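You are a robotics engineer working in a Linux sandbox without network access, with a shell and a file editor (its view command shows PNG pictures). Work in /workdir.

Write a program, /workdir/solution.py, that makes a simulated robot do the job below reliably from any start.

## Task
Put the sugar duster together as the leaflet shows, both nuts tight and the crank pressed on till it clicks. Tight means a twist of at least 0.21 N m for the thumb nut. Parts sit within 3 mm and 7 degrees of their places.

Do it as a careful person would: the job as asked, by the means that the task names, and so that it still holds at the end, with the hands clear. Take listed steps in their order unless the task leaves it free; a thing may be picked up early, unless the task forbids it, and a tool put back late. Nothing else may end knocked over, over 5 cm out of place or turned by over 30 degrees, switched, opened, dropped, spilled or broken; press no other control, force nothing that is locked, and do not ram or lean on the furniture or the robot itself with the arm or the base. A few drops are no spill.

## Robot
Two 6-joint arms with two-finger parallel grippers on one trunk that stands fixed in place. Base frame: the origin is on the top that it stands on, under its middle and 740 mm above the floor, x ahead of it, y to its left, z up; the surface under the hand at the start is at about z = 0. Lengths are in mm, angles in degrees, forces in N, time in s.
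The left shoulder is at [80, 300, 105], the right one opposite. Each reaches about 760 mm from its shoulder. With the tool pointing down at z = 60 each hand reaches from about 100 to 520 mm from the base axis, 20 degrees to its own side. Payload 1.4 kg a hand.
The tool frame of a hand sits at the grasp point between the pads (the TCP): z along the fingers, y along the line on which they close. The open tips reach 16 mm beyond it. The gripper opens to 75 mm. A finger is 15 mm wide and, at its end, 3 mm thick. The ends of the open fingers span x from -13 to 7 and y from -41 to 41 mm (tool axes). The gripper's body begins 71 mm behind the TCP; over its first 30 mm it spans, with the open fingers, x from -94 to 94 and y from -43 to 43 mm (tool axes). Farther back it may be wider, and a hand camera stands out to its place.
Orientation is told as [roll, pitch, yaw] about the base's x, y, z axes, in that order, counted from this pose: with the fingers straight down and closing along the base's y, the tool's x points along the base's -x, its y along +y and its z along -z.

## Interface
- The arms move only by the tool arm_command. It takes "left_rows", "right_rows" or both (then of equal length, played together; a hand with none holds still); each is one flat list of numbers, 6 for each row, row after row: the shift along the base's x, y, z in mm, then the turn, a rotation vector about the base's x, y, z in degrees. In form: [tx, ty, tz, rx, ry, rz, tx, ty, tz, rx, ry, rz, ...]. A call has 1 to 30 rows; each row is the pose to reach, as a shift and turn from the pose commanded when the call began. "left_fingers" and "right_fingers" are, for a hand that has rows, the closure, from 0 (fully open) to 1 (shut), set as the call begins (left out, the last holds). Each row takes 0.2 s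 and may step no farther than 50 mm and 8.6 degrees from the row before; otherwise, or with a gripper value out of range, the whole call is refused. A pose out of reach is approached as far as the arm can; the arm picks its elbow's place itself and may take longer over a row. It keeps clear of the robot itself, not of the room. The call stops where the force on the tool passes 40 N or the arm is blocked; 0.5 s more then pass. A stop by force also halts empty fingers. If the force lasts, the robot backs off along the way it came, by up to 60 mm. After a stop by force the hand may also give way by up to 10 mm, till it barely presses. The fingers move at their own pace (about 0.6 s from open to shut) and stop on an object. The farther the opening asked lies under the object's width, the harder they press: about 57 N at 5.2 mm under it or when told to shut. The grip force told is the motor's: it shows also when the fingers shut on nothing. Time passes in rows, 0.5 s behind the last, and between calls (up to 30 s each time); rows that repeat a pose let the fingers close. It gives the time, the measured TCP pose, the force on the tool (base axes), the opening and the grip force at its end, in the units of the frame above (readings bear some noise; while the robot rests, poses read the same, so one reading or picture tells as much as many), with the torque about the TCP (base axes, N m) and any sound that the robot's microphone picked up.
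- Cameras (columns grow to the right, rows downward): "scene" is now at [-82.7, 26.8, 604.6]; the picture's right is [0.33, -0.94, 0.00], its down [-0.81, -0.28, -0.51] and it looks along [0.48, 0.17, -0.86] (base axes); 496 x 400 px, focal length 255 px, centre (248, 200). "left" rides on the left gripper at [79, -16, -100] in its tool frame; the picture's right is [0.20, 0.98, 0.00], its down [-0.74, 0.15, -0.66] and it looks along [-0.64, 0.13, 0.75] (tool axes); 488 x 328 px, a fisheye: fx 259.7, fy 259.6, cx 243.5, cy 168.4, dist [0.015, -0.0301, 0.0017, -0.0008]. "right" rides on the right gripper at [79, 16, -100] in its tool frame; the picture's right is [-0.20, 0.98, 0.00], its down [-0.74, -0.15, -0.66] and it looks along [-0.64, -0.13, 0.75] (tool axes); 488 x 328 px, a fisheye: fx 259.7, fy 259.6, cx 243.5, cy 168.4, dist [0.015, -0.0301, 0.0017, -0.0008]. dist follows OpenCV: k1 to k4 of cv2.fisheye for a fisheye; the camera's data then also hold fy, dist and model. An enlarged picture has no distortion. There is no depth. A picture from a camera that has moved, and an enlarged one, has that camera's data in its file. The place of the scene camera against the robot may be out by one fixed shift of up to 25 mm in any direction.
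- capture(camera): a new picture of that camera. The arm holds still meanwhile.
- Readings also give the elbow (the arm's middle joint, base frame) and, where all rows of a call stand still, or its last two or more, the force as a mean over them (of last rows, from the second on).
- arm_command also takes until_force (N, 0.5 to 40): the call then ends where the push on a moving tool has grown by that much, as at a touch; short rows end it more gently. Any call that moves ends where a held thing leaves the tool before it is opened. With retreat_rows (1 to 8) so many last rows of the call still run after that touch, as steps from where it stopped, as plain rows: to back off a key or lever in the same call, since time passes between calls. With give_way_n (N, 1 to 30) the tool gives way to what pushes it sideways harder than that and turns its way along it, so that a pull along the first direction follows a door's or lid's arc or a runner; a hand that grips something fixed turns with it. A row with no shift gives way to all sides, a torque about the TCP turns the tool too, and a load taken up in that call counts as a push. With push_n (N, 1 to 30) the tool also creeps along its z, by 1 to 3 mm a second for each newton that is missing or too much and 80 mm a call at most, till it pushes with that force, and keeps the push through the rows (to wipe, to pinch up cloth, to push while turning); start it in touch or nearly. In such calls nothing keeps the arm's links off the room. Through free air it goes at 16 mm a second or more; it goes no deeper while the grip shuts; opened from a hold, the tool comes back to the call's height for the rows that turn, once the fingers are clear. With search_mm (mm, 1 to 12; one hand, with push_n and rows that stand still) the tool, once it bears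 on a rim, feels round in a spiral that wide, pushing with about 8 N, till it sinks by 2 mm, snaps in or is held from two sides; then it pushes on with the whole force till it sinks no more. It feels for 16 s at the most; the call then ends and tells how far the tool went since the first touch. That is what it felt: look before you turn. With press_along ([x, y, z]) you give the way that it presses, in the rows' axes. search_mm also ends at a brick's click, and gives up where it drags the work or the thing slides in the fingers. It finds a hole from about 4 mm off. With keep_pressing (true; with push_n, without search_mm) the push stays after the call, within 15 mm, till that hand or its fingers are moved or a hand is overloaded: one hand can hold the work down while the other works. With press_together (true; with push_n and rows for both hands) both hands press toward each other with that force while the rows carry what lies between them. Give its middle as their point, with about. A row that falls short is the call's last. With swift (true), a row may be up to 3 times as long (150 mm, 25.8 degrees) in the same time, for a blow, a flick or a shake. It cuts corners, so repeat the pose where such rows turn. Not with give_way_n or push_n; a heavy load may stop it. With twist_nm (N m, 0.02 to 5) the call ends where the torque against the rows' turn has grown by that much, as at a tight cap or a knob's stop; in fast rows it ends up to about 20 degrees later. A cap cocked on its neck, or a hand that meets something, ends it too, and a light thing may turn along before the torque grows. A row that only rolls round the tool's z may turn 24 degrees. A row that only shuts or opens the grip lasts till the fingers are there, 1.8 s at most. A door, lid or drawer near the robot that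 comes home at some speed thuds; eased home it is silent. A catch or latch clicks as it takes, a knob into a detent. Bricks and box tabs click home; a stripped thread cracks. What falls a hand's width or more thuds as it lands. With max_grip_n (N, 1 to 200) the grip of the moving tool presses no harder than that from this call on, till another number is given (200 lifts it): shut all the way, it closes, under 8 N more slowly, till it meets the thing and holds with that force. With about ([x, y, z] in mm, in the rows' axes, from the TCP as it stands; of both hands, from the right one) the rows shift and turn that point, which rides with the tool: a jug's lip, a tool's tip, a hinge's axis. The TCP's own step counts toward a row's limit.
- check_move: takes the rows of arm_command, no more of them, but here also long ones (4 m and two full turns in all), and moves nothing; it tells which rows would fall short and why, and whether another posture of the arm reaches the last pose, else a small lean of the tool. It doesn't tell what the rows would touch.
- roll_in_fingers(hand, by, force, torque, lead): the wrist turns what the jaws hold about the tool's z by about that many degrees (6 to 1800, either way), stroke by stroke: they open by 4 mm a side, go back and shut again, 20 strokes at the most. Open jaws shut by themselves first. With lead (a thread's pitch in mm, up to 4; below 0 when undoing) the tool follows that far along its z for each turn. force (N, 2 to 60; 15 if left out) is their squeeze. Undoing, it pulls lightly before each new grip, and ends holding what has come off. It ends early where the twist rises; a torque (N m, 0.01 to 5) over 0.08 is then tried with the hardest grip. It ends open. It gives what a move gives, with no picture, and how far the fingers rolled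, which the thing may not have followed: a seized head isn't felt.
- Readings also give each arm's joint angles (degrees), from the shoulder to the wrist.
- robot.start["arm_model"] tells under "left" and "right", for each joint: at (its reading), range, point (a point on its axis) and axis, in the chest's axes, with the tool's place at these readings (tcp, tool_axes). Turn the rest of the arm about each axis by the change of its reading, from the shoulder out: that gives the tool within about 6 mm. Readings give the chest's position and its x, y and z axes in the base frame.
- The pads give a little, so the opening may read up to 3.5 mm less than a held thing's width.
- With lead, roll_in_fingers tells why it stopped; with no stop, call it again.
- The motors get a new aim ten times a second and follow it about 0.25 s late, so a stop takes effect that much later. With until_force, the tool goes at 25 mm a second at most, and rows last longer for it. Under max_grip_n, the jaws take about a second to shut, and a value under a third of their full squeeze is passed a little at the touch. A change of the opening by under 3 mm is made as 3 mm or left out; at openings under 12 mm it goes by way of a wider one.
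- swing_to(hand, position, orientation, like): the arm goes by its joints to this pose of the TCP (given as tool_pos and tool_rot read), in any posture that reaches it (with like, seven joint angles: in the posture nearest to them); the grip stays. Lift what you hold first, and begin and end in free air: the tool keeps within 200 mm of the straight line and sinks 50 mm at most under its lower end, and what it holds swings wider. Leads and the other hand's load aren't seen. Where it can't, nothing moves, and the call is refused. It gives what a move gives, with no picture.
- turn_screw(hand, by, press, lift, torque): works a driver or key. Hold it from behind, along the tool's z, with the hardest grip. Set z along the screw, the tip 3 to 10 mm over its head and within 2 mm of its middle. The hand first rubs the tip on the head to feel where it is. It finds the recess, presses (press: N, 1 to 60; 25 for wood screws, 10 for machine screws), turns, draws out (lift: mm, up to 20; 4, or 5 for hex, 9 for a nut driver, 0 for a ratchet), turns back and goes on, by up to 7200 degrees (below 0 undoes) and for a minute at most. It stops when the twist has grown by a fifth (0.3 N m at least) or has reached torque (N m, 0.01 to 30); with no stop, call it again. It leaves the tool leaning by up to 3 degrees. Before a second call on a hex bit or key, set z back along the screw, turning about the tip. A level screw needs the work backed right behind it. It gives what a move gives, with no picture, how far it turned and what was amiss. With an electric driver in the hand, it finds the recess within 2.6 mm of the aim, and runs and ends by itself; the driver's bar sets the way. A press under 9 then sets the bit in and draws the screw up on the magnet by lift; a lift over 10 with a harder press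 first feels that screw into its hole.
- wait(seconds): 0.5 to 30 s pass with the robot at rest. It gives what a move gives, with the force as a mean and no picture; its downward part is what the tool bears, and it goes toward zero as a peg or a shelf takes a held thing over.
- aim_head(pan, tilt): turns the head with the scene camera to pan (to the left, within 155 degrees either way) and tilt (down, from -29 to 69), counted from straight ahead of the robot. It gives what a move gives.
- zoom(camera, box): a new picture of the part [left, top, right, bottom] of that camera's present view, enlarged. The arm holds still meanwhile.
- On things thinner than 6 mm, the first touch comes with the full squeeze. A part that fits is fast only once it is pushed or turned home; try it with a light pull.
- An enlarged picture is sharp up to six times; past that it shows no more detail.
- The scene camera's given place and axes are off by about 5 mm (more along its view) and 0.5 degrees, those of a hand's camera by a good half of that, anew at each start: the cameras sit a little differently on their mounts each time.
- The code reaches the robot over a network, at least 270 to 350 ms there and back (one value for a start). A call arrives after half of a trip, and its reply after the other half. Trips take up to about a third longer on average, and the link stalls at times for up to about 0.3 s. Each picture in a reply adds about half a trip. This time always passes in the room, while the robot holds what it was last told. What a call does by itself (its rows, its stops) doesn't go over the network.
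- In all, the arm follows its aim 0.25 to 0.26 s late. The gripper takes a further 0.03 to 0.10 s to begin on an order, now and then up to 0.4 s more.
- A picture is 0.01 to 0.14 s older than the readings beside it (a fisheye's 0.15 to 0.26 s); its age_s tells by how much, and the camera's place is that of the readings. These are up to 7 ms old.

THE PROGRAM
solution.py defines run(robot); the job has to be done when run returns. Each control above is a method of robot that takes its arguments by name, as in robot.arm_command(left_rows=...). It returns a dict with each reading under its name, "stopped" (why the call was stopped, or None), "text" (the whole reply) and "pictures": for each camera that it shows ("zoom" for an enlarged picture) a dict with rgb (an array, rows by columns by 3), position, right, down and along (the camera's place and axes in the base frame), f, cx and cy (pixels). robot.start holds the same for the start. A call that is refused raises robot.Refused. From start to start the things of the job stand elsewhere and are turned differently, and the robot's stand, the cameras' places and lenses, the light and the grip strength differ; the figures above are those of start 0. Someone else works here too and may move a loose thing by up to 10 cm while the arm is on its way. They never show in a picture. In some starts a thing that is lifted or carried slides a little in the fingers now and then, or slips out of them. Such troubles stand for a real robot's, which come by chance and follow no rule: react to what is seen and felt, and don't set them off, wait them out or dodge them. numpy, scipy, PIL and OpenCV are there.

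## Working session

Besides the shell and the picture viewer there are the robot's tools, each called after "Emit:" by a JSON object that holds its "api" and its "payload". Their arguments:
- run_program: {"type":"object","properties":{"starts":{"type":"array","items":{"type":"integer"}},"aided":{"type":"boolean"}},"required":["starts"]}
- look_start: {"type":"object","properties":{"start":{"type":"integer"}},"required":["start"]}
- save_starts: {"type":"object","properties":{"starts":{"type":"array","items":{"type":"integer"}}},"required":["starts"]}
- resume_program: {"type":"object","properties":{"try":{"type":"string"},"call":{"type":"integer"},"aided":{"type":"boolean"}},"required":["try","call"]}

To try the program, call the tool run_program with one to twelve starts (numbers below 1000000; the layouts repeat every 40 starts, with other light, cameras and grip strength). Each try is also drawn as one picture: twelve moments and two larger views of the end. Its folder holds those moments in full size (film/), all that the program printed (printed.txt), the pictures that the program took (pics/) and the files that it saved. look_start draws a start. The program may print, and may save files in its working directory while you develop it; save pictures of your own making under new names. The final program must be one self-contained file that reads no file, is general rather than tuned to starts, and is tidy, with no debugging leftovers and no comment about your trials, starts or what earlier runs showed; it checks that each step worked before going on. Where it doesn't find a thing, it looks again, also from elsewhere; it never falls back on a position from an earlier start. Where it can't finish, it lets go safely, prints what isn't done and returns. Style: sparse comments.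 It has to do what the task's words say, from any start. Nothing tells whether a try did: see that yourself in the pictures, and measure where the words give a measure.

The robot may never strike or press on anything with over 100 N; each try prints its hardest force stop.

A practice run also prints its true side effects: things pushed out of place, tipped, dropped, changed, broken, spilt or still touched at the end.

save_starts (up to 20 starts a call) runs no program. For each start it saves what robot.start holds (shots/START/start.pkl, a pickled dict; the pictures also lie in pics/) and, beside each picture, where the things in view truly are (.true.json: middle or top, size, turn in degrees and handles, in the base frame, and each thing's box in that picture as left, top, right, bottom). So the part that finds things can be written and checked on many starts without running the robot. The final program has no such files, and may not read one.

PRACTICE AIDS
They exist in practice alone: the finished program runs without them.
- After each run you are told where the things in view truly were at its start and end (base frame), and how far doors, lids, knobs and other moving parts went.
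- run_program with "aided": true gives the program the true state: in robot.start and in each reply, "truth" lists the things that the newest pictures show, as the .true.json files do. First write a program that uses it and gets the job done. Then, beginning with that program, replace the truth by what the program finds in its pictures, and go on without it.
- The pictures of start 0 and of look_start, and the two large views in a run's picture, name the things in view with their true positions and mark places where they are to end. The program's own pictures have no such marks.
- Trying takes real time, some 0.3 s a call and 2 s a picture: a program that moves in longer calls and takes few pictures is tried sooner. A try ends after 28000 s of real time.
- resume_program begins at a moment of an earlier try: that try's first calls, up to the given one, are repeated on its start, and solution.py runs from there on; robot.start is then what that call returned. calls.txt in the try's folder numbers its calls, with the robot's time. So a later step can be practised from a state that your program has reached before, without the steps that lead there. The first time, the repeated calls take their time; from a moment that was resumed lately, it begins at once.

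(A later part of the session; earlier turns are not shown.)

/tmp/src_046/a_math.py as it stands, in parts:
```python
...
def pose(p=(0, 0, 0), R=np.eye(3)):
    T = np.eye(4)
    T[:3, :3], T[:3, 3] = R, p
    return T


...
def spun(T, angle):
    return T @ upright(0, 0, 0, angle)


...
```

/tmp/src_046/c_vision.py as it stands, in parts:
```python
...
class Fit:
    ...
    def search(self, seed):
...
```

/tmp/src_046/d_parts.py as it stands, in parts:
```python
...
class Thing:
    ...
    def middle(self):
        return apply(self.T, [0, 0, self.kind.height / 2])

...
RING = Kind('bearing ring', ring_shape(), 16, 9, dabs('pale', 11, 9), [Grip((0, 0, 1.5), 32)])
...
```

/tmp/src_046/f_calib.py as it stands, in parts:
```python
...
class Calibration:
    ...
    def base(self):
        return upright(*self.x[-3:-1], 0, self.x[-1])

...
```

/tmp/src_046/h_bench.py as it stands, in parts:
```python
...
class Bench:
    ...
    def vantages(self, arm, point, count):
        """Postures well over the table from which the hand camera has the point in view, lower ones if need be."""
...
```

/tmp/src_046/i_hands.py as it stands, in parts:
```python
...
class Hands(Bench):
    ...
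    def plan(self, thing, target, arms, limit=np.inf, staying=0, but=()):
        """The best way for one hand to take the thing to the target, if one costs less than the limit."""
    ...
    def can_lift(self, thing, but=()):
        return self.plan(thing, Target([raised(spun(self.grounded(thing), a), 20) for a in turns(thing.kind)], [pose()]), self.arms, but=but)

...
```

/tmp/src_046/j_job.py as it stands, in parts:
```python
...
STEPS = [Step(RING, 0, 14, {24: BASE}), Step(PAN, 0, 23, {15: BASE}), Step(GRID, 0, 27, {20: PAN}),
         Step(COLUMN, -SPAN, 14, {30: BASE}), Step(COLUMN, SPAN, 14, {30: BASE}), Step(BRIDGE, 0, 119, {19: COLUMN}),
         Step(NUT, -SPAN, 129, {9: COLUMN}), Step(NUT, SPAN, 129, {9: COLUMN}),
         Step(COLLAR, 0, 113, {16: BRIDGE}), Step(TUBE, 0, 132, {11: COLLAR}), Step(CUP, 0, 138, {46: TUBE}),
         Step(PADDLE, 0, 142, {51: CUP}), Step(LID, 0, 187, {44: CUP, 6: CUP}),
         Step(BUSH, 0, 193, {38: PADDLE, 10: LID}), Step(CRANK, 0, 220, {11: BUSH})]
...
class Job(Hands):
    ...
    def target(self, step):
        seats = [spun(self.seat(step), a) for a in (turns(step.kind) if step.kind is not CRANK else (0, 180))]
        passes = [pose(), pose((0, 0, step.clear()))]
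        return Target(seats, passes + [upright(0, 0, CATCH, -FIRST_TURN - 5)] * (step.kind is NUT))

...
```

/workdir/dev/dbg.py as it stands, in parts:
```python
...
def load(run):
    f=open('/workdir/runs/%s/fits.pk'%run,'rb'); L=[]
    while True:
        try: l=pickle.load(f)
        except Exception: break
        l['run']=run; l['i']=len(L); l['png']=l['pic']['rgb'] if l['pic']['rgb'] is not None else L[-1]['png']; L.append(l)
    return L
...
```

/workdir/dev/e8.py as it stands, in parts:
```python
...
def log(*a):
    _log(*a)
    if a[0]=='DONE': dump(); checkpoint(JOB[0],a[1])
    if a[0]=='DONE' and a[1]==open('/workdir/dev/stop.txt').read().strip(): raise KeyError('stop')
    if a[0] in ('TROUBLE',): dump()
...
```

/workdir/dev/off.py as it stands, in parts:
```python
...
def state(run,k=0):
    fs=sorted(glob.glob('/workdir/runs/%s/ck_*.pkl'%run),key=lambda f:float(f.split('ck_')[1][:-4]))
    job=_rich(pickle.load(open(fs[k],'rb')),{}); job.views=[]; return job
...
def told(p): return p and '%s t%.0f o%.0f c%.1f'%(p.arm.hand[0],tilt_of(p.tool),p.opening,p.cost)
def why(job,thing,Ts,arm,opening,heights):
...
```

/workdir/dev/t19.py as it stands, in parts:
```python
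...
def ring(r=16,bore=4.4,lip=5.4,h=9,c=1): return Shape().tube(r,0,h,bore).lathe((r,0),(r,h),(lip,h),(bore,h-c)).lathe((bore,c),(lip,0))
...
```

```bash
cd /workdir; cat src/e_arm.py
```

```text
# ---------------------------------------------------------------- the arms

DOWN = np.diag([-1., 1, -1])
LOWEST, HIGHEST = np.array([-148, -88, 22, -88, 2, -118]), np.array([173, 118, 175, 88, 178, 118])
STIFFNESS = np.radians([80, 80, 80, 10, 10, 10])  # N m per degree
# A joint trails its aim by a lag, give or take its friction: in degrees, and in degrees per N m of its load.
LAG, LAG_RATE = np.array([0, 0, .5, 0, 0, 0]), np.array([0, -.03, -.125, -.12, -.65, 0])
FRICTION, FRICTION_RATE = np.array([.36, .3, .3, .5, .58, .6]), np.array([0, .12, .11, .42, .85, 0])
LEAST_STEP = np.array([.18, .45, .35, .25, .2, .22])
SCATTER = np.array([.06, .1, .12, .1, .07, .07])  # of the place where a joint stops
BENDING = np.array([0, .035, .1, .26, 1.4, 0])  # degrees per N m between motor and link
# Unknown at the start: the joints' zeros, the place of the arm's root and that of its camera.
ARM_ERRORS = np.array([1.5, .8, 1, 3.5, 3, 3.5, 10, 6, 4, .5, .7, .01, 1.8, 1.8, 1.8, .25, .25, .25])
TIP = np.array([.5, 0, 16])


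def tool_axes(azimuth, tilt):
    return turn(2, azimuth) @ turn(1, -tilt) @ DOWN


def finger(side, growth=0):
    rings = ((16, -5, 3), (-40, -62, 19), (-62, -97, 25))
    return np.array([(x, side * y, z + growth) for z, back, thick in rings
                     for x in (back - growth, 6.5 + growth) for y in (-growth / 2, thick + growth)])


FINGERS = {side: Shape().solid(Hull(finger(side, 1.5))) for side in (-1, 1)}


class Arm:
    """One arm. Joint angles q are as read; poses T are true ones, by way of the fitted errors."""

    def __init__(self, robot, hand):
        self.robot, self.hand = robot, hand
        s = self.side = 1 if hand == 'left' else -1
        self.root = pose((60, 300 * s, 0))
        self.mount = pose((78.3, -16.2 * s, -99.6),
                          axes([.203 * s, .979, 0], [-.739, .153 * s, -.656], [-.643, .133 * s, .755]))
        self.lens = robot.start['pictures'][hand]
        self.errors, self.sag, self.way = np.zeros(len(ARM_ERRORS)), np.zeros(6), np.zeros(6)
        self.note(robot.start)
        self.aim, self.stop, self.adrift = self.q, '', False

    def chain(self, q):
        s = self.side
        A = turn(2, -s * q[0])
        B, C, D = (A @ turn(1, a) for a in (q[1], q[1] + q[2] - 90, q[1] + q[2] + q[3] - 180))
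        E = D @ turn(0, s * (q[4] - 90))
        F = E @ turn(2, s * q[5])
        points = np.cumsum([self.root[:3, 3] + [0, 0, 105], 20 * A[:, 0], 264 * B[:, 2], C @ [245, 0, 60],
                            -74 * D[:, 2], np.zeros(3)], axis=0)
        hinges = np.array([-s * A[:, 2], A[:, 1], A[:, 1], A[:, 1], s * D[:, 0], s * E[:, 2]])
        return pose(points[5] + F @ [-44.05, 0, -166.27], F @ DOWN), points, hinges

    def solve(self, T):
        s, F = self.side, T[:3, :3] @ DOWN
        wrist = T[:3, 3] + F @ [44.05, 0, 166.27] - self.root[:3, 3] - [0, 0, 105]
        heading = np.degrees(np.arctan2(wrist[1], wrist[0]))
        G = turn(2, -heading) @ F
        pitch, forearm = np.arctan2(G[0, 2], G[2, 2]), np.hypot(245, 60)
        x, z = np.hypot(*wrist[:2]) - 20 + 74 * np.sin(pitch), wrist[2] + 74 * np.cos(pitch)
        bend = np.arccos(np.clip((x * x + z * z - 264 ** 2 - forearm ** 2) / (2 * 264 * forearm), -1, 1))
        q2 = np.arctan2(x, z) - np.arctan2(forearm * np.sin(bend), 264 + forearm * np.cos(bend))
        q3 = bend + np.arctan2(60, 245)
        return np.degrees([np.radians(-s * heading), q2, q3, pitch + np.pi - q2 - q3,
                           np.pi / 2 - s * np.arcsin(np.clip(G[1, 2], -1, 1)), s * np.arctan2(G[1, 0], G[1, 1])])

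    def torques(self, q):
        T, P, hinges = self.chain(q)
        centres = np.r_[(P[:4] + P[1:5]) / 2, [P[4], P[4] + 70 * T[:3, 2]]]
        masses = np.array([0, 1, 1, .4, .4, .7])
        levers = np.array([masses[j:] @ (centres[j:] - P[j]) for j in range(6)])
        return 9.81e-3 * (levers[:, 0] * hinges[:, 1] - levers[:, 1] * hinges[:, 0])

    def droop(self, q):
        return BENDING * self.torques(q)

    def aim_for(self, q, way=0):
        """What to command for the joints to come to rest at q, each coming that way."""
        torques = self.torques(q)
        return q + self.sag + LAG + LAG_RATE * torques + way * (FRICTION + FRICTION_RATE * np.abs(torques))

    def tool(self, q=None, errors=None):
        q, errors = self.q if q is None else q, self.errors if errors is None else errors
        return self.root @ expm(errors[6:12]) @ inv(self.root) @ self.chain(q + errors[:6] + self.droop(q))[0]

    def camera(self, q=None, errors=None):
        return self.tool(q, errors) @ self.mount @ expm((self.errors if errors is None else errors)[12:])

    def joints(self, T, exact=True):
        q = self.solve(self.root @ inv(self.root @ expm(self.errors[6:12])) @ T) - self.errors[:6]
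        return q - self.droop(q) if exact else q

    def leeway(self, q):
        """Degrees to spare before a joint ends, or the wrist comes over the first axis."""
        wrist = 20 + np.array([264, 252, 74]) @ np.sin(np.radians(np.cumsum(q[1:4]) - [0, 13.8, 0]))
        return min((q - LOWEST).min(), (HIGHEST - q).min(), (wrist - 40) / 4)

    def note(self, reply):
        R = Rotation.from_euler('xyz', reply[self.hand + '_tool_rot'], degrees=True).as_matrix() @ DOWN
        T, angles = pose(reply[self.hand + '_tool_pos'], R), np.delete(reply[self.hand + '_joint angles'], 2)
        read, P, hinges = self.chain(angles)
        J = np.r_[np.radians(np.cross(hinges, T[:3, 3] - P)).T, hinges.T, 2.5 * np.eye(6)]
        gap = np.r_[(T - read)[:3, 3], logm(T @ inv(read))[3:], np.zeros(6)]
        self.q = angles + np.linalg.lstsq(J, gap, rcond=None)[0]
        self.opening, self.reply = reply[self.hand + '_opening'], reply
        self.force = np.array(reply[self.hand + '_wrist_force'])
        self.torque = np.array(reply[self.hand + '_wrist_torque'])

    def anchor(self):
        """Makes the robot's commanded pose the aim again, which a stop leaves a little off."""
        T = self.chain(self.aim)[0]
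        angles = Rotation.from_matrix(T[:3, :3] @ DOWN).as_euler('xyz', degrees=True)
        with suppress(self.robot.Refused):
            self.note(self.robot.swing_to(hand=self.hand, position=T[:3, 3].tolist(), orientation=angles.tolist(),
                                          like=np.insert(self.aim, 2, 0).tolist()))
            self.sag, self.adrift = np.zeros(6), False
        log('anchor', self.adrift, self.aim - self.q, self.reply['time_s'])

    def send(self, aims, opening=None, **options):
        """Commands the joint angles one row each, with more rows where a step is too long."""
        path = [self.aim]
        for q in aims:
            step = logm(inv(self.chain(path[-1])[0]) @ self.chain(q)[0])
            n = 1 + int(max(norm(step[:3]) / 44, norm(step[3:]) / 7.6))
            path += list(np.linspace(path[-1], q, n + 1)[1:])
        if opening is not None:
            options[self.hand + '_fingers'] = float(np.clip(1 - opening / 75, 0, 1))
        for i in range(1, len(path), 30):
            start, rows = self.chain(self.aim)[0], []
            for q in path[i:i + 30]:
                T = self.chain(q)[0]
                rows += [*(T - start)[:3, 3].tolist(), *logm(T @ inv(start))[3:].tolist()]
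            try:
                self.note(self.robot.arm_command(**{self.hand + '_rows': rows}, **options))
            except self.robot.Refused as refusal:
                raise Trouble(f'a move was refused: {refusal}')
            self.stop = self.reply['stopped'] or 'out of reach' * ('out of reach' in self.reply['text'])
            self.aim = self.q if self.stop else q
            if self.stop:
                self.adrift = True
                raise Trouble(f'the {self.hand} arm stopped: {self.stop}')

    def follow(self, path, hold=1, learn=True, **options):
        """Moves through the joint angles, leading each joint by its friction lag."""
        aims, last, moved = [], self.q, np.zeros(6)
        for q in path:
            moved = np.where((q - last) * moved < 0, 0, moved) + q - last
            self.way, last = np.where(np.abs(moved) > .15, np.sign(moved), self.way), q
            aims.append(np.clip(self.aim_for(q, self.way), LOWEST + 2, HIGHEST - 2))
        self.send(aims + aims[-1:] * hold, **options)
        if learn:
            self.sag += np.where(np.abs(moved) > 1, .3 * np.clip(last - self.q, -.5, .5) - .2 * self.sag, 0)

    def slide(self, T, pace=8, **options):
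        """Moves the tool in a straight line, by the pace in each row."""
        start = self.tool()
        step = logm(inv(start) @ T)
        n = 1 + int(max(norm(step[:3]), 5 * norm(step[3:])) / pace)
        self.follow([self.joints(start @ expm(step * (i + 1) / n)) for i in range(n)], **options)

    def rates(self, point):
        """How far a point that rides with the tool moves and turns for a degree of each joint."""
        _, P, hinges = self.chain(self.q + self.errors[:6])
        return np.r_[np.radians(np.cross(hinges, point - self.errors[6:9] - P)).T, hinges.T]

    def miss(self, G, goal):
        T = self.tool() @ G
        return np.r_[(goal - T)[:3, 3], logm(goal @ inv(T))[3:]]

    def jog(self, step):
        way = np.sign(step)
        self.send([self.aim_for(self.q + share * step, way) for share in (.5, 1, 1)])
        self.way = np.where(way, way, self.way)

    def nudge(self, G, goal, weights):
        """One step of the tool's frame G toward the goal, by those joints that can make it cleanly."""
        J, miss = weights @ self.rates(goal[:3, 3]), weights @ self.miss(G, goal)
        least, step, q = miss @ miss, np.zeros(6), self.q
        for used in itertools.product((0, 1), repeat=6):
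            trial = np.linalg.lstsq(J * used, miss, rcond=None)[0] * used
            trial = np.sign(trial) * np.maximum(np.abs(trial), LEAST_STEP)
            scatter = SCATTER * used * np.where(trial * self.way < 0, 1.2, 1) * norm(J, axis=0)
            cost = np.sum((miss - J @ trial) ** 2) + scatter @ scatter + .03 * sum(used)
            if cost < least:
                least, step = cost, trial
        if step.any():
            self.jog(step)
            log('     nudge', step, 'got', self.q - q, 'miss', self.miss(G, goal))
            self.sag += (step != 0) * .35 * np.clip(q + step - self.q, -.4, .4)
        return step.any()

    def approach(self, G, goal, weights, tries=3):
        for _ in range(tries):
            if not self.nudge(G, goal, np.diag(weights)):
                break

    def line_up(self, G, goal, weights, height=5):
        """Hovers at about that height, just where the shoulder alone would lower the frame G to the goal."""
        arc = self.rates(goal[:3, 3])[:, 1]
        arc /= arc[2]
        over = pose(goal[:3, 3] + height * arc[:3], expm(height * arc)[:3, :3] @ goal[:3, :3])
        off_arc = np.eye(6) - np.outer(arc * [1, 1, 0, 1, 1, 1], np.eye(6)[2])
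        for _ in range(14):
            if not self.nudge(G, over, np.diag(weights) @ off_arc):
                break
        log('  over gate', off_arc @ self.miss(G, over), _)

    def dip(self, G, goal):
        """Goes down to the goal's height by the shoulder alone, so that only the depth is in doubt."""
        self.jog(np.eye(6)[1] * max(self.miss(G, goal)[2] / self.rates(goal[:3, 3])[2, 1], LEAST_STEP[1]))

    def lead(self, point, force, way=(0, 0, -1)):
        """The joints' lead that makes the point press that way with the force."""
        return force * np.degrees(way @ self.rates(point)[:3]) / 1000 / STIFFNESS

    def shake(self, aim, size):
        """Goes to the aim, with the wrist circling round it less and less, which takes the friction out."""
        t = np.arange(12) * np.pi / 2.5
        swings = np.c_[np.zeros((len(t), 3)), np.cos(t), 1.2 * np.sin(t), 2 * np.cos(t + .8)] * np.linspace(1, .4, len(t))[:, None]
        self.send([*(aim + size * swings), aim] if size else [aim] * 3)

    def grip(self, opening, **options):
        self.send([self.aim] * 2, opening=opening, **options)

    def relax(self, opening):
        self.send([self.aim_for(self.q)] * 2, opening=opening, max_grip_n=200)

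    def fingers(self):
        T = self.tool()
        return [(shape, T @ pose((0, side * self.opening / 2, 0))) for side, shape in FINGERS.items()]

    def look(self, points, border=.06):
        """An enlarged picture that takes in the points."""
        T, lens = self.camera(), self.lens
        C = apply(inv(T), points)
        u = np.clip(C[:, :2] / np.maximum(C[:, 2:], 1), [-1.2, -1.15], [1.2, 1.15])
        middle, half = (u.min(0) + u.max(0)) / 2, np.ptp(u, axis=0).max() / 2 + border
        ends = middle + [[-half, 0], [half, 0]]
        ends *= (np.arctan(norm(ends, axis=1)) / norm(ends, axis=1))[:, None]
        (left, a), (right, b) = np.clip(ends * lens['f'] + [lens['cx'], lens['cy']], 0, [488, 326])
        box = [int(min(left, 448)), int((a + b) / 2), int(max(right, 40)), int((a + b) / 2) + 2]
        return View(self.robot.zoom(camera=self.hand, box=box)['pictures']['zoom'], T)
```

```bash
cd /workdir; cat > /tmp/t3.py <<'E'
exec(open('/workdir/dev/off.py').read())
job=state('046_start28',1); ring=[t for t in job.loose if t.kind is RING][0]; print(ring.T[:3,3],[t.T[:3,3] for t in job.trunk],job.base.T[:3,3],job.head_shift)
for t in job.loose: print(t.kind.name,t.T[:3,3].round())
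for a in job.arms: print(a.errors)
for x in (0,4,8,12,16):
    T=ring.T.copy(); th=Thing(RING,pose((x,0,0))@T); print(x,told(job.plan(th,job.target(STEPS[0]),job.arms,but=[ring])),told(job.can_lift(th,[ring])))
    for arm in job.arms: why(job,ring,[spun(th.T,a) for a in range(0,360,15)],arm,41,(0,17,34))
for arm in job.arms: print(len(job.vantages(arm,ring.middle(),25)))
E
time python3 /tmp/t3.py; python3 - <<'E'
import cv2,glob,numpy as np,os
os.chdir('/workdir')
ims=[]
fs=sorted(glob.glob('runs/046_start22/pics/*_zoom.png'))[-7:]
for f in fs:
    im=cv2.resize(cv2.imread(f),(530,400)); cv2.putText(im,f.split('/')[-1][:3],(5,20),0,.7,(0,255,255),2); ims.append(im)
while len(ims)%3: ims.append(ims[0]*0)
cv2.imwrite('m1.png',np.vstack([np.hstack(ims[i:i+3]) for i in range(0,len(ims),3)]))
import pickle
S=pickle.load(open('runs/046_start22/sends.pkl','rb')); np.set_printoptions(precision=1,suppress=True,linewidth=170)
for s in S[-62:-12:2]: print(round(s['t']),s['a0'],s['aims'][-1],s['q'])
E
```

```text
[129.6  283.25   0.  ] [array([ 3.77, -0.57, -0.96]), array([ 60.83, 301.18,  -1.11]), array([  66.72, -302.33,   -0.82])] [325.25  68.77   0.  ] [-24.45  10.32 -10.05]
thumb nut [317. 325.   4.]
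thumb nut [423. 342.   4.]
spout collar [ 249. -124.    4.]
lid [ 343. -249.    4.]
sieve cup [ 194. -376.    0.]
bridge [ 478. -209.   12.]
catch pan [281. 467.   4.]
hopper tube [  93. -132.    0.]
bearing ring [130. 283.   0.]
bush [ 353. -323.    4.]
crank [ 402. -187.    4.]
wire grid [441. 457.   4.]
column [485. 293.   4.]
column [487. 350.   4.]
paddle [ 328. -123.    4.]
[ 0.5  -0.22 -0.37  1.66  0.49 -2.4   0.83  1.18 -1.11 -0.05 -0.65 -0.    0.99  0.37 -0.18  0.01 -0.18 -0.19]
[-0.34  0.11  0.12  3.26 -1.5   0.76  6.72 -2.33 -0.82 -0.45 -1.02 -0.    0.45 -2.72  1.2  -0.03 -0.16 -0.16]
0 None None
bearing ring left -31:0.0 shoulder; -24:-3.1 shoulder; -16:-4.7 shoulder; -8:-5.3 shoulder; 0:-10.9 shoulder; 8:-16.7 shoulder; 15:-26.5 shoulder; 22:-30.6 shoulder; 27:-32.6 shoulder; 31:-48.9 shoulder
bearing ring right 31:-30.5 shoulder; 35:-30.4 shoulder; 39:-26.6 shoulder; 43:-10.1 shoulder; 45:-4.7 shoulder; 48:0.7 shoulder
4 l t-31 o41 c55.7 l t-31 o41 c57.6
bearing ring left -31:1.5 table; -24:-0.1 shoulder; -16:-0.7 shoulder; -8:-4.1 shoulder; 0:-7.0 shoulder; 8:-16.2 shoulder; 15:-22.5 shoulder; 22:-26.6 shoulder; 27:-28.6 shoulder; 31:-36.3 shoulder
bearing ring right 31:-26.6 shoulder; 35:-26.6 shoulder; 39:-23.5 shoulder; 43:-18.5 shoulder; 45:-2.1 shoulder; 48:1.5 table
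8 l t-31 o41 c43.8 l t-31 o41 c36.3
bearing ring left -31:1.5 table; -24:1.5 table; -16:1.5 table; -8:-0.6 shoulder; 0:-3.0 shoulder; 8:-14.5 shoulder; 15:-18.6 shoulder; 22:-22.7 shoulder; 27:-24.7 shoulder; 31:-32.5 shoulder; 35:-43.1 shoulder
bearing ring right 31:-22.7 shoulder; 35:-22.8 shoulder; 39:-21.9 shoulder; 43:-15.5 shoulder; 45:-0.5 base; 48:-1.2 base
12 l t-24 o50 c35.9 l t-24 o50 c29.3
bearing ring left -31:1.5 table; -24:1.5 table; -16:1.5 table; -8:1.5 table; 0:0.9 shoulder; 8:-10.5 shoulder; 15:-14.6 shoulder; 22:-18.7 shoulder; 27:-20.7 shoulder; 31:-21.1 shoulder; 35:-28.3 shoulder
bearing ring right 31:-18.7 shoulder; 35:-19.0 shoulder; 39:-18.3 shoulder; 43:-12.3 shoulder; 45:-4.0 base; 48:-2.3 shoulder
16 l t-24 o50 c30.6 l t-24 o50 c21.7
bearing ring left -31:1.5 table; -24:1.5 table; -16:1.5 table; -8:1.5 table; 0:1.5 table; 8:-6.5 shoulder; 15:-12.9 shoulder; 22:-14.8 shoulder; 27:-16.7 shoulder; 31:-17.1 shoulder; 35:-24.6 shoulder; 39:-41.0 shoulder
bearing ring right 31:-14.8 shoulder; 35:-15.2 shoulder; 39:-14.7 shoulder; 43:-9.0 shoulder; 45:-4.0 base; 48:0.8 shoulder
0
25
445 [  0.4 -12.9 120.6  46.5  87.4  -3.9] [ -0.4 -12.8 122.5  44.5  87.4  -5.1] [  0.1 -12.9 121.7  45.5  87.1  -4.3]
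449 [ -0.4 -14.2 123.5  43.4  87.4  -5.1] [ -0.  -13.7 121.9  44.7  86.9  -4.4] [  0.1 -13.4 122.3  44.7  87.   -4.3]
462 [ -0.2 -12.1 105.9  59.5  87.4  -4.9] [ -0.4 -30.6 104.1 -60.8  90.4   0.6] [ -0.2 -30.6 104.8 -59.8  90.2   0.3]
472 [ 20.1  19.6 100.6  21.3  71.3 -21. ] [ 19.2  20.2 105.2  16.   71.1 -21.1] [ 19.6  19.3 104.2  17.2  71.9 -20.6]
475 [ 19.5  21.  104.1  17.   73.  -20.6] [ 19.6  19.7 104.2  16.8  73.1 -20.6] [ 19.6  19.9 104.2  17.1  72.3 -20.5]
478 [ 19.   21.7 107.7  12.1  71.2 -21.2] [ 19.4  22.5 106.7  11.8  72.1 -20.6] [ 19.5  21.5 106.8  13.   72.1 -20.5]
482 [ 19.5  21.2 106.7  12.7  72.1 -21.5] [ 19.5  21.2 106.7  12.7  72.1 -21.5] [ 19.5  21.4 106.8  13.   72.1 -20.9]
491 [ 19.1  17.3 101.4  20.5  71.4 -21.6] [ 65.1  48.6  31.6  60.3 103.3  19.5] [ 65.   47.5  31.8  61.6 102.4  19. ]
496 [ 64.1  44.4  34.3  58.8 103.4  19.8] [ 64.4  48.2  33.7  59.7 103.9  20.4] [ 64.6  46.9  34.8  59.6 103.2  19.9]
500 [ 64.5  41.8  40.9  54.5 103.3  19. ] [ 64.5  43.6  39.4  54.7 103.4  19.6] [ 64.6  44.1  39.9  56.1 103.3  19.7]
502 [ 64.5  43.5  39.6  54.5 103.4  19.6] [ 64.5  46.2  39.6  55.4 103.4  19.6] [ 64.6  44.5  40.3  55.4 103.3  19.7]
507 [ 64.1  41.9  42.8  53.  102.5  19.2] [ 64.4  46.6  39.7  57.1 103.   19.8] [ 64.6  45.   39.3  55.8 103.1  19.7]
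513 [ 64.1  41.9  42.8  53.  102.5  19.2] [ 64.4  47.   39.4  57.9 102.9  19.8] [ 64.5  45.3  38.8  56.3 102.8  20. ]
518 [ 64.1  41.9  42.8  53.  103.8  19.2] [ 64.4  47.4  39.5  58.6 102.8  19.8] [ 64.3  45.9  38.6  56.7 102.5  20.7]
521 [ 64.8  41.9  42.8  53.  103.8  19.2] [ 64.8  41.1  45.6  51.  103.8  19.2] [ 64.5  42.6  45.3  51.3 103.   19.7]
526 [ 64.4  45.6  43.1  54.7 103.   19.8] [ 64.8  40.7  47.2  49.8 103.8  19.2] [ 64.5  41.9  46.9  50.  102.9  20.1]
532 [ 64.4  45.4  43.7  54.3 103.   19.8] [ 64.8  40.7  47.4  49.6 103.8  19.2] [ 64.5  42.1  46.8  50.  102.9  20. ]
537 [ 64.4  45.5  44.2  54.5 102.9  19.8] [ 64.8  40.6  47.8  49.3 103.8  19.2] [ 64.5  41.8  47.   50.2 102.9  19.8]
543 [ 64.4  46.   44.3  55.2 102.8  19.8] [ 64.8  40.5  48.2  49.  103.8  19.2] [ 64.6  42.2  46.1  51.3 103.3  19.4]
546 [ 64.8  47.1  34.5  59.2 102.5  20.4] [ 64.8  48.3  31.2  61.5 103.8  20.4] [ 64.6  46.9  33.   60.7 102.9  19.8]
551 [ 64.5  66.6  -3.8  85.1 101.7  20.6] [ 64.3  67.9  -6.4  86.6 101.2  20.8] [ 64.3  48.2  31.7  64.1 101.9  20.5]
554 [ 64.2  67.6  -5.7  86.3 100.9  19.5] [ 64.2  68.3  -7.   87.  101.5  20.1] [ 64.3  46.7  34.4  62.7 101.7  20.1]
557 [ 64.2  65.5  -1.2  84.1 100.8  20. ] [ 64.2  74.9 -20.1  93.9 101.4  20. ] [ 64.3  41.4  46.1  57.8 101.7  19.7]
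560 [ 64.2  58.8  12.7  77.1 100.8  20.8] [ 64.1  85.2 -40.7 104.6 100.5  20.9] [ 64.3  32.8  67.5  49.  100.5  20.2]
563 [ 64.2  51.5  28.3  69.  102.3  20.2] [ 64.3  70.   -9.6  88.5 102.7  19.6] [ 64.4  47.2  36.2  64.1 102.4  19.6]
real	0m26.863s
user	0m26.238s
sys	0m0.245s
```

View /workdir/m1.png

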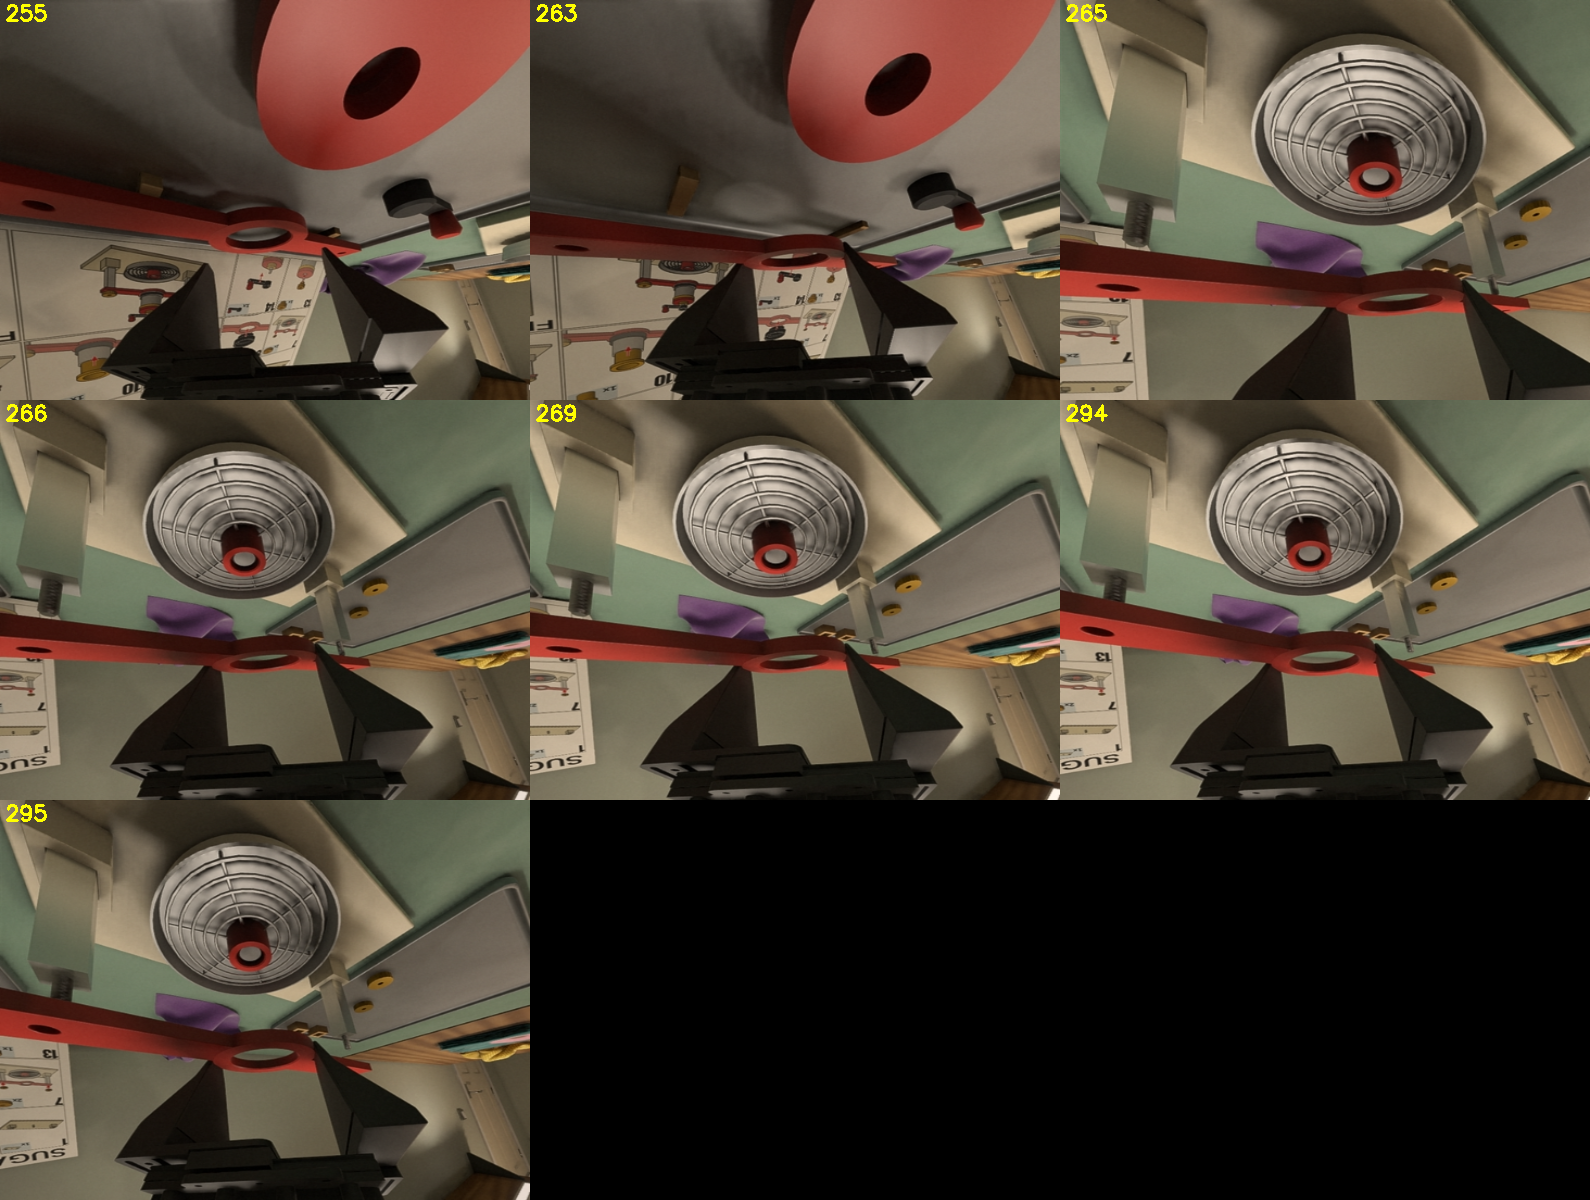

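```bash
cd /workdir; cat > /tmp/t4.py <<'E'
import glob,re,sys,collections
tot=collections.defaultdict(list)
for d in sorted(glob.glob('runs/04[026]_start*')):
    L=open(d+'/log.txt').read().split('\n'); seg=[]; t0=0; row=[]
    for l in L:
        seg.append(l)
        if l.startswith('CHECKPOINT'):
            name=' '.join(l.split()[1:-1]); t=float(l.split()[-1]); dips=sum('  dip' in s for s in seg); pu=sum('pushed' in s for s in seg); tr=sum(s.startswith('TROUBLE') for s in seg)
            tot[name].append((t-t0,dips,pu,tr)); 
            if name=='bridge': print(d[5:],[s for s in seg if s.startswith('bridge ')][0],'dips',dips,'pushes',pu,'troubles',tr,'t %.0f'%(t-t0),'cols',[re.search(r'\d\.\d+/\d+',s)[0] for s in seg if s.startswith('  column')][:6])
            t0=t; seg=[]
import numpy as np
for k,v in tot.items(): v=np.array(v); print('%-16s n %d t med %.0f mean %.0f max %.0f  dips %.2f max %d pushes %.2f troubles %.2f'%(k,len(v),np.median(v[:,0]),v[:,0].mean(),v[:,0].max(),v[:,1].mean(),v[:,1].max(),v[:,2].mean(),v[:,3].mean()))
E
python3 /tmp/t4.py
```

```text
040_start1 bridge right cost 8.4 tilt 43 75 454.3 dips 0 pushes 13 troubles 0 t 166 cols ['0.70/96', '0.67/72', '0.74/97', '0.67/72', '0.76/94', '0.75/72']
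040_start11 bridge right cost 11.9 tilt 39 75 468.0 dips 0 pushes 15 troubles 0 t 186 cols ['0.67/90', '0.71/72', '0.52/96', '0.59/73', '0.59/93', '0.11/72']
040_start15 bridge right cost 9.3 tilt 43 75 602.1 dips 0 pushes 5 troubles 0 t 83 cols ['0.67/51', '0.63/81', '0.73/52', '0.82/85']
040_start16 bridge right cost 8.7 tilt 43 75 443.3 dips 0 pushes 2 troubles 0 t 66 cols ['0.69/99', '0.69/72', '0.64/99', '0.62/72']
040_start17 bridge right cost 8.0 tilt 43 75 497.2 dips 0 pushes 0 troubles 0 t 49 cols ['0.39/76', '0.64/76', '0.74/47', '0.62/69', '0.71/59']
040_start4 bridge right cost 7.8 tilt 43 75 650.5 dips 0 pushes 3 troubles 0 t 85 cols ['0.76/49', '0.64/72', '0.72/53', '0.72/71', '0.32/57', '0.68/60']
040_start5 bridge right cost 7.8 tilt 46 75 529.3 dips 0 pushes 1 troubles 0 t 69 cols ['0.74/66', '0.76/68', '0.80/49', '0.77/88']
040_start7 bridge left cost 8.3 tilt 43 75 496.5 dips 0 pushes 3 troubles 0 t 65 cols ['0.51/72', '0.54/59', '0.67/72', '0.60/84']
040_start9 bridge right cost 8.3 tilt 43 75 480.5 dips 0 pushes 6 troubles 0 t 110 cols ['0.78/85', '0.86/44', '0.77/64', '0.84/50', '0.76/80', '0.79/52']
042_start42 bridge right cost 13.9 tilt 39 75 513.5 dips 2 pushes 5 troubles 0 t 114 cols ['0.68/96', '0.64/61', '0.62/93', '0.25/73', '0.67/73', '0.76/94']
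042_start43 bridge right cost 8.8 tilt 39 75 441.1 dips 1 pushes 3 troubles 0 t 80 cols ['0.78/87', '0.73/63', '0.54/83', '0.19/69', '0.70/66']
042_start45 bridge right cost 16.0 tilt 46 75 570.1 dips 1 pushes 1 troubles 0 t 73 cols ['0.66/70', '0.76/75', '0.68/53', '0.78/81']
042_start47 bridge left cost 10.0 tilt 39 75 470.8 dips 1 pushes 0 troubles 0 t 49 cols ['0.67/72', '0.68/98', '0.69/72', '0.70/98']
042_start48 bridge right cost 8.7 tilt 39 75 482.8 dips 1 pushes 0 troubles 0 t 60 cols ['0.77/90', '0.77/53', '0.82/99', '0.74/70']
042_start52 bridge right cost 25.0 tilt 39 73 715.4 dips 1 pushes 0 troubles 2 t 117 cols ['0.55/22', '0.55/22', '0.00/0', '0.00/0', '0.25/24', '0.60/25']
042_start53 bridge right cost 8.8 tilt 39 75 490.9 dips 1 pushes 0 troubles 0 t 58 cols ['0.73/93', '0.67/72', '0.76/93', '0.68/72']
042_start57 bridge right cost 9.0 tilt 39 75 483.2 dips 1 pushes 2 troubles 0 t 56 cols ['0.79/76', '0.81/37', '0.84/79', '0.88/41']
042_start58 bridge right cost 14.0 tilt 43 75 508.7 dips 1 pushes 8 troubles 0 t 110 cols ['0.72/81', '0.72/47', '0.76/76', '0.75/52']
042_start59 bridge right cost 8.5 tilt 39 75 459.2 dips 1 pushes 0 troubles 0 t 64 cols ['0.70/96', '0.70/60', '0.73/99', '0.66/73']
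046_start20 bridge right cost 19.5 tilt 43 75 447.7 dips 1 pushes 4 troubles 0 t 77 cols ['0.84/99', '0.78/45', '0.76/80', '0.75/53']
046_start21 bridge right cost 14.5 tilt 39 75 482.6 dips 3 pushes 25 troubles 0 t 221 cols ['0.84/88', '0.83/42', '0.78/69', '0.20/41', '0.79/42', '0.67/61']
046_start23 bridge left cost 16.4 tilt 39 75 433.8 dips 1 pushes 0 troubles 0 t 49 cols ['0.65/72', '0.75/73', '0.71/72', '0.77/74']
046_start24 bridge right cost 30.5 tilt 43 75 457.4 dips 1 pushes 0 troubles 0 t 76 cols ['0.80/20', '0.85/20', '0.68/31', '0.94/17', '0.94/17', '0.68/28']
046_start25 bridge right cost 8.9 tilt 39 75 486.1 dips 2 pushes 6 troubles 0 t 105 cols ['0.75/48', '0.81/93', '0.66/50', '0.77/87', '0.72/46', '0.84/70']
046_start26 bridge right cost 10.6 tilt 39 75 457.3 dips 9 pushes 31 troubles 1 t 385 cols ['0.75/93', '0.75/57', '0.68/97', '0.73/62', '0.73/75', '0.71/69']
046_start27 bridge left cost 8.3 tilt 39 75 447.7 dips 1 pushes 3 troubles 0 t 72 cols ['0.60/72', '0.69/75', '0.54/72', '0.77/75']
046_start29 bridge right cost 13.4 tilt 39 75 505.2 dips 1 pushes 1 troubles 0 t 69 cols ['0.77/90', '0.74/70', '0.70/90', '0.63/70']
046_start30 bridge right cost 9.6 tilt 39 75 447.8 dips 1 pushes 0 troubles 0 t 60 cols ['0.79/99', '0.84/50', '0.74/93', '0.65/68']
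046_start31 bridge right cost 9.3 tilt 39 75 556.2 dips 2 pushes 9 troubles 0 t 131 cols ['0.76/62', '0.74/38', '0.72/88', '0.79/43', '0.88/51', '0.73/44']
survey           n 36 t med 163 mean 167 max 226  dips 0.00 max 0 pushes 0.00 troubles 0.00
uncover          n 36 t med 14 mean 24 max 111  dips 0.00 max 0 pushes 0.00 troubles 0.00
bearing ring     n 35 t med 57 mean 57 max 69  dips 0.66 max 1 pushes 0.00 troubles 0.00
catch pan        n 35 t med 50 mean 52 max 105  dips 0.66 max 1 pushes 0.00 troubles 0.03
wire grid        n 35 t med 56 mean 60 max 113  dips 0.66 max 1 pushes 0.00 troubles 0.09
column           n 69 t med 54 mean 67 max 427  dips 0.67 max 2 pushes 0.94 troubles 0.04
bridge           n 29 t med 76 mean 100 max 385  dips 1.14 max 9 pushes 5.03 troubles 0.10
thumb nut        n 58 t med 338 mean 364 max 868  dips 0.76 max 5 pushes 0.62 troubles 0.07
spout collar     n 28 t med 64 mean 65 max 86  dips 0.68 max 1 pushes 0.04 troubles 0.04
hopper tube      n 28 t med 55 mean 69 max 172  dips 0.68 max 1 pushes 0.04 troubles 0.14
sieve cup        n 25 t med 64 mean 71 max 148  dips 0.72 max 1 pushes 1.16 troubles 0.08
paddle           n 24 t med 60 mean 63 max 82  dips 0.71 max 1 pushes 0.12 troubles 0.00
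lid              n 24 t med 60 mean 66 max 156  dips 1.42 max 2 pushes 0.08 troubles 0.04
bush             n 24 t med 81 mean 99 max 345  dips 1.79 max 5 pushes 3.67 troubles 0.08
crank            n 24 t med 60 mean 73 max 247  dips 0.75 max 2 pushes 0.38 troubles 0.08
```

```bash
cd /workdir; grep -v "nudge\|pushed\|sink to" runs/046_start26/log.txt | sed -n '/^bridge/,/DONE bridge/p' | cut -c1-150 | head -120
```

```text
bridge right cost 10.6 tilt 39 75 457.3
  spot bridge 0.78/301 [ 0.1  -0.36 -0.09 -0.01  0.02 -0.24]
  at grip [ 0.22 -0.01  0.48  0.36 -0.65 -0.54]
  opening 62.7 64
  load 0.79/258 [-0.3  -0.15  0.15  0.14  0.31 -1.11]
  assembly 0.82/1409 [ 1.46  0.25  0.93 -0.04 -0.06  0.06]
  base 0.85/208 [-0.12  0.22  0.   -0.06 -0.11 -0.07]
  load 0.72/262 [ 0.2  -0.21 -0.09  0.03 -0.05  0.29]
  column 0.75/93 [ 0.13  0.2   0.13 -0.05  0.04  0.02]
  column 0.75/57 [-0.02  0.05  0.03 -0.01 -0.01 -0.  ]
  load 0.74/263 [ 0.07 -0.01  0.01  0.01 -0.1   0.27]
  column 0.68/97 [-0.03 -0.36  0.11  0.01  0.01  0.03]
  column 0.73/62 [-0.14  0.1   0.02 -0.01 -0.01 -0.  ]
  over gate [ 0.34  0.37  0.96 -0.12 -0.   -0.  ] 3
  dip [-1.68 -1.38  1.41 -0.3   0.09  0.14] [-2. -3. -1.]
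  load 0.60/257 [-0.42  0.46 -0.32 -1.24 -2.9  -1.46]
  column 0.73/75 [ 0.48 -0.06  0.1   0.06  0.06 -0.03]
  column 0.71/69 [ 1.31 -0.65  0.03  0.07  0.15  0.01]
  over gate [-0.21 -0.06 -1.75 -1.19  0.93  0.03] 3
  dip [-0.72  0.1   0.32 -1.15  1.07 -0.09] [-3.2 -3.8 -0.4]
  load 0.72/265 [ 0.33 -0.68  0.15 -0.08  1.72  1.35]
  column 0.59/93 [-0.49  0.94 -0.12 -0.11 -0.08  0.02]
  column 0.18/61 [-0.08  0.05  0.01 -0.01 -0.01  0.  ]
  column 0.73/62 [-2.62  1.36  0.03 -0.12 -0.21 -0.02]
  over gate [-0.5  -0.13  0.37 -0.42  0.07  0.13] 3
  dip [-1.06  0.19 -0.27 -0.41  0.35  0.26] [-3.5 -4.9 -0.8]
  load 0.74/266 [ 0.36 -0.44 -0.02  0.8   1.52  1.06]
  column 0.57/90 [ 0.23 -0.2   0.08  0.12  0.03 -0.01]
  column 0.64/61 [ 1.17 -0.62 -0.01  0.07  0.14  0.01]
  over gate [ 0.04  0.55  0.42 -0.49 -0.33 -0.04] 2
  dip [-0.66 -0.31  2.44 -0.53 -0.38 -0.06] [-1.  -1.2  1.5]
  load 0.60/265 [-0.13  0.32 -0.34 -1.05 -2.37 -0.72]
  column 0.66/80 [ 0.09 -1.32  0.09  0.12  0.03 -0.  ]
  column 0.70/73 [ 1.3  -0.63  0.04  0.07  0.15  0.01]
  over gate [ 0.47  0.07  0.19 -0.03  0.12 -0.07] 2
  dip [ 0.48  0.12  0.6  -0.01  0.16 -0.26] [-3.6 -3.9  0.2]
  load 0.74/268 [ 0.08 -0.55  0.22  0.52  1.98  1.33]
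  column 0.72/93 [-0.45  1.15 -0.16 -0.19 -0.07  0.01]
  column 0.19/57 [-0.01  0.02  0.01 -0.01 -0.   -0.  ]
  column 0.69/59 [-2.35  1.12 -0.02 -0.11 -0.23 -0.01]
  over gate [ 0.05  0.32  0.04 -0.92 -0.68 -0.03] 3
  dip [-0.4   0.27  0.96 -0.79 -0.55 -0.12] [-4.4 -6.3 -0.8]
  load 0.72/273 [ 0.36 -0.53 -0.11  0.91  1.53  1.25]
  column 0.78/93 [ 0.   -0.03  0.02  0.    0.   -0.01]
  column 0.71/72 [ 0.72 -0.36  0.02  0.04  0.08  0.  ]
  over gate [ 0.03 -0.11  0.34 -0.32 -0.08 -0.17] 4
  dip [-0.14  0.03  0.26 -0.26  0.12 -0.18] [-3.5 -3.8  0.4]
  load 0.77/277 [ 0.12 -0.34 -0.09  0.95  1.13  0.84]
  column 0.72/93 [-0.04  0.45  0.   -0.01 -0.01  0.01]
  column 0.65/72 [-0.21  0.16  0.03 -0.02 -0.02 -0.  ]
  over gate [-0.31 -0.1  -0.93 -0.8  -0.29 -0.08] 4
  dip [-1.5  -0.28  4.26 -0.52 -0.38  0.05] [-3.  -4.3 -1.9]
TROUBLE the bridge does not go in 735.1
  load 0.76/277 [-0.19  0.51  0.11 -1.76 -3.52  1.04]
  load 0.75/271 [ 0.04 -0.01  0.11 -0.17 -0.24  0.67]
  put down [-0.89 -0.77  0.25 -0.07  0.18 -0.07]
  spot bridge 0.80/318 [ 0.14 -0.01  1.2  -0.09  0.    1.17]
follow base 0.76/996 [-1.18  2.64 -1.2   0.1   0.08 -0.23]
  assembly 0.76/1328 [-0.24  0.08 -0.55  0.11 -0.26  0.09]
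  base 0.86/223 [ 0.02  0.07 -0.27 -0.   -0.14 -0.08]
  column 0.90/240 [ 0.48 -0.52  0.78  0.14 -0.02 -0.07]
  PLACED [ -0.22   0.52   0.97   0.12  -0.07 -90.04]
  spot bridge 0.73/318 [-6.95  4.16  1.56 -0.03  0.02  1.5 ]
  spot lid 0.00/0 [0. 0. 0. 0. 0. 0.]
  spot crank 0.78/121 [-8.77 -0.72  2.51 -0.02 -0.06 -0.24]
  tray 0.98/126 [ 5.28 -2.61  0.73 -0.   -0.   -0.51]
bridge left cost 24.1 tilt 48 75 779.7
  spot bridge 0.76/317 [-2.07  1.86 -0.21 -0.04  0.01 -0.03]
  at grip [-0.72 -0.35  0.84  0.86 -0.28  0.18]
  opening 62.8 64
  load 0.74/272 [-0.49  1.95  1.55 -0.43 -0.52 -0.23]
  assembly 0.77/1398 [-2.58 -0.21  1.62 -0.    0.2  -0.09]
  base 0.79/169 [-0.21  0.56  0.11 -0.04  0.1   0.39]
  load 0.71/277 [-0.16  0.36 -0.01  0.08  0.03  0.27]
  column 0.68/75 [-0.27 -0.15  0.02  0.01 -0.02  0.  ]
  column 0.72/90 [ 0.12  0.25  0.09 -0.04  0.02  0.03]
  load 0.72/275 [-0.01  0.32 -0.04  0.02  0.02  0.21]
  column 0.60/75 [-1.05 -0.6   0.02  0.08 -0.14  0.01]
  column 0.54/85 [ 0.   -1.4  -0.02  0.14 -0.    0.  ]
  over gate [-0.   -0.43 -0.55  0.22 -0.23 -0.  ] 3
  dip [-0.91 -0.79  0.66  0.16 -0.07 -0.06] [-2.2  0.5  0.3]
  load 0.71/261 [ 0.09  0.22 -0.04  0.03  0.01  0.15]
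  assembly 0.67/1295 [-1.73 -0.24  1.93 -0.02  0.26 -0.19]
  base 0.88/123 [-0.14  0.8   0.52 -0.04  0.08  0.02]
  bridge 0.77/312 [-1.27  1.16 -0.72  0.21 -0.35  0.27]
  PLACED [  0.41  -0.22  -0.72   0.55   0.33 179.92]
DONE bridge
```

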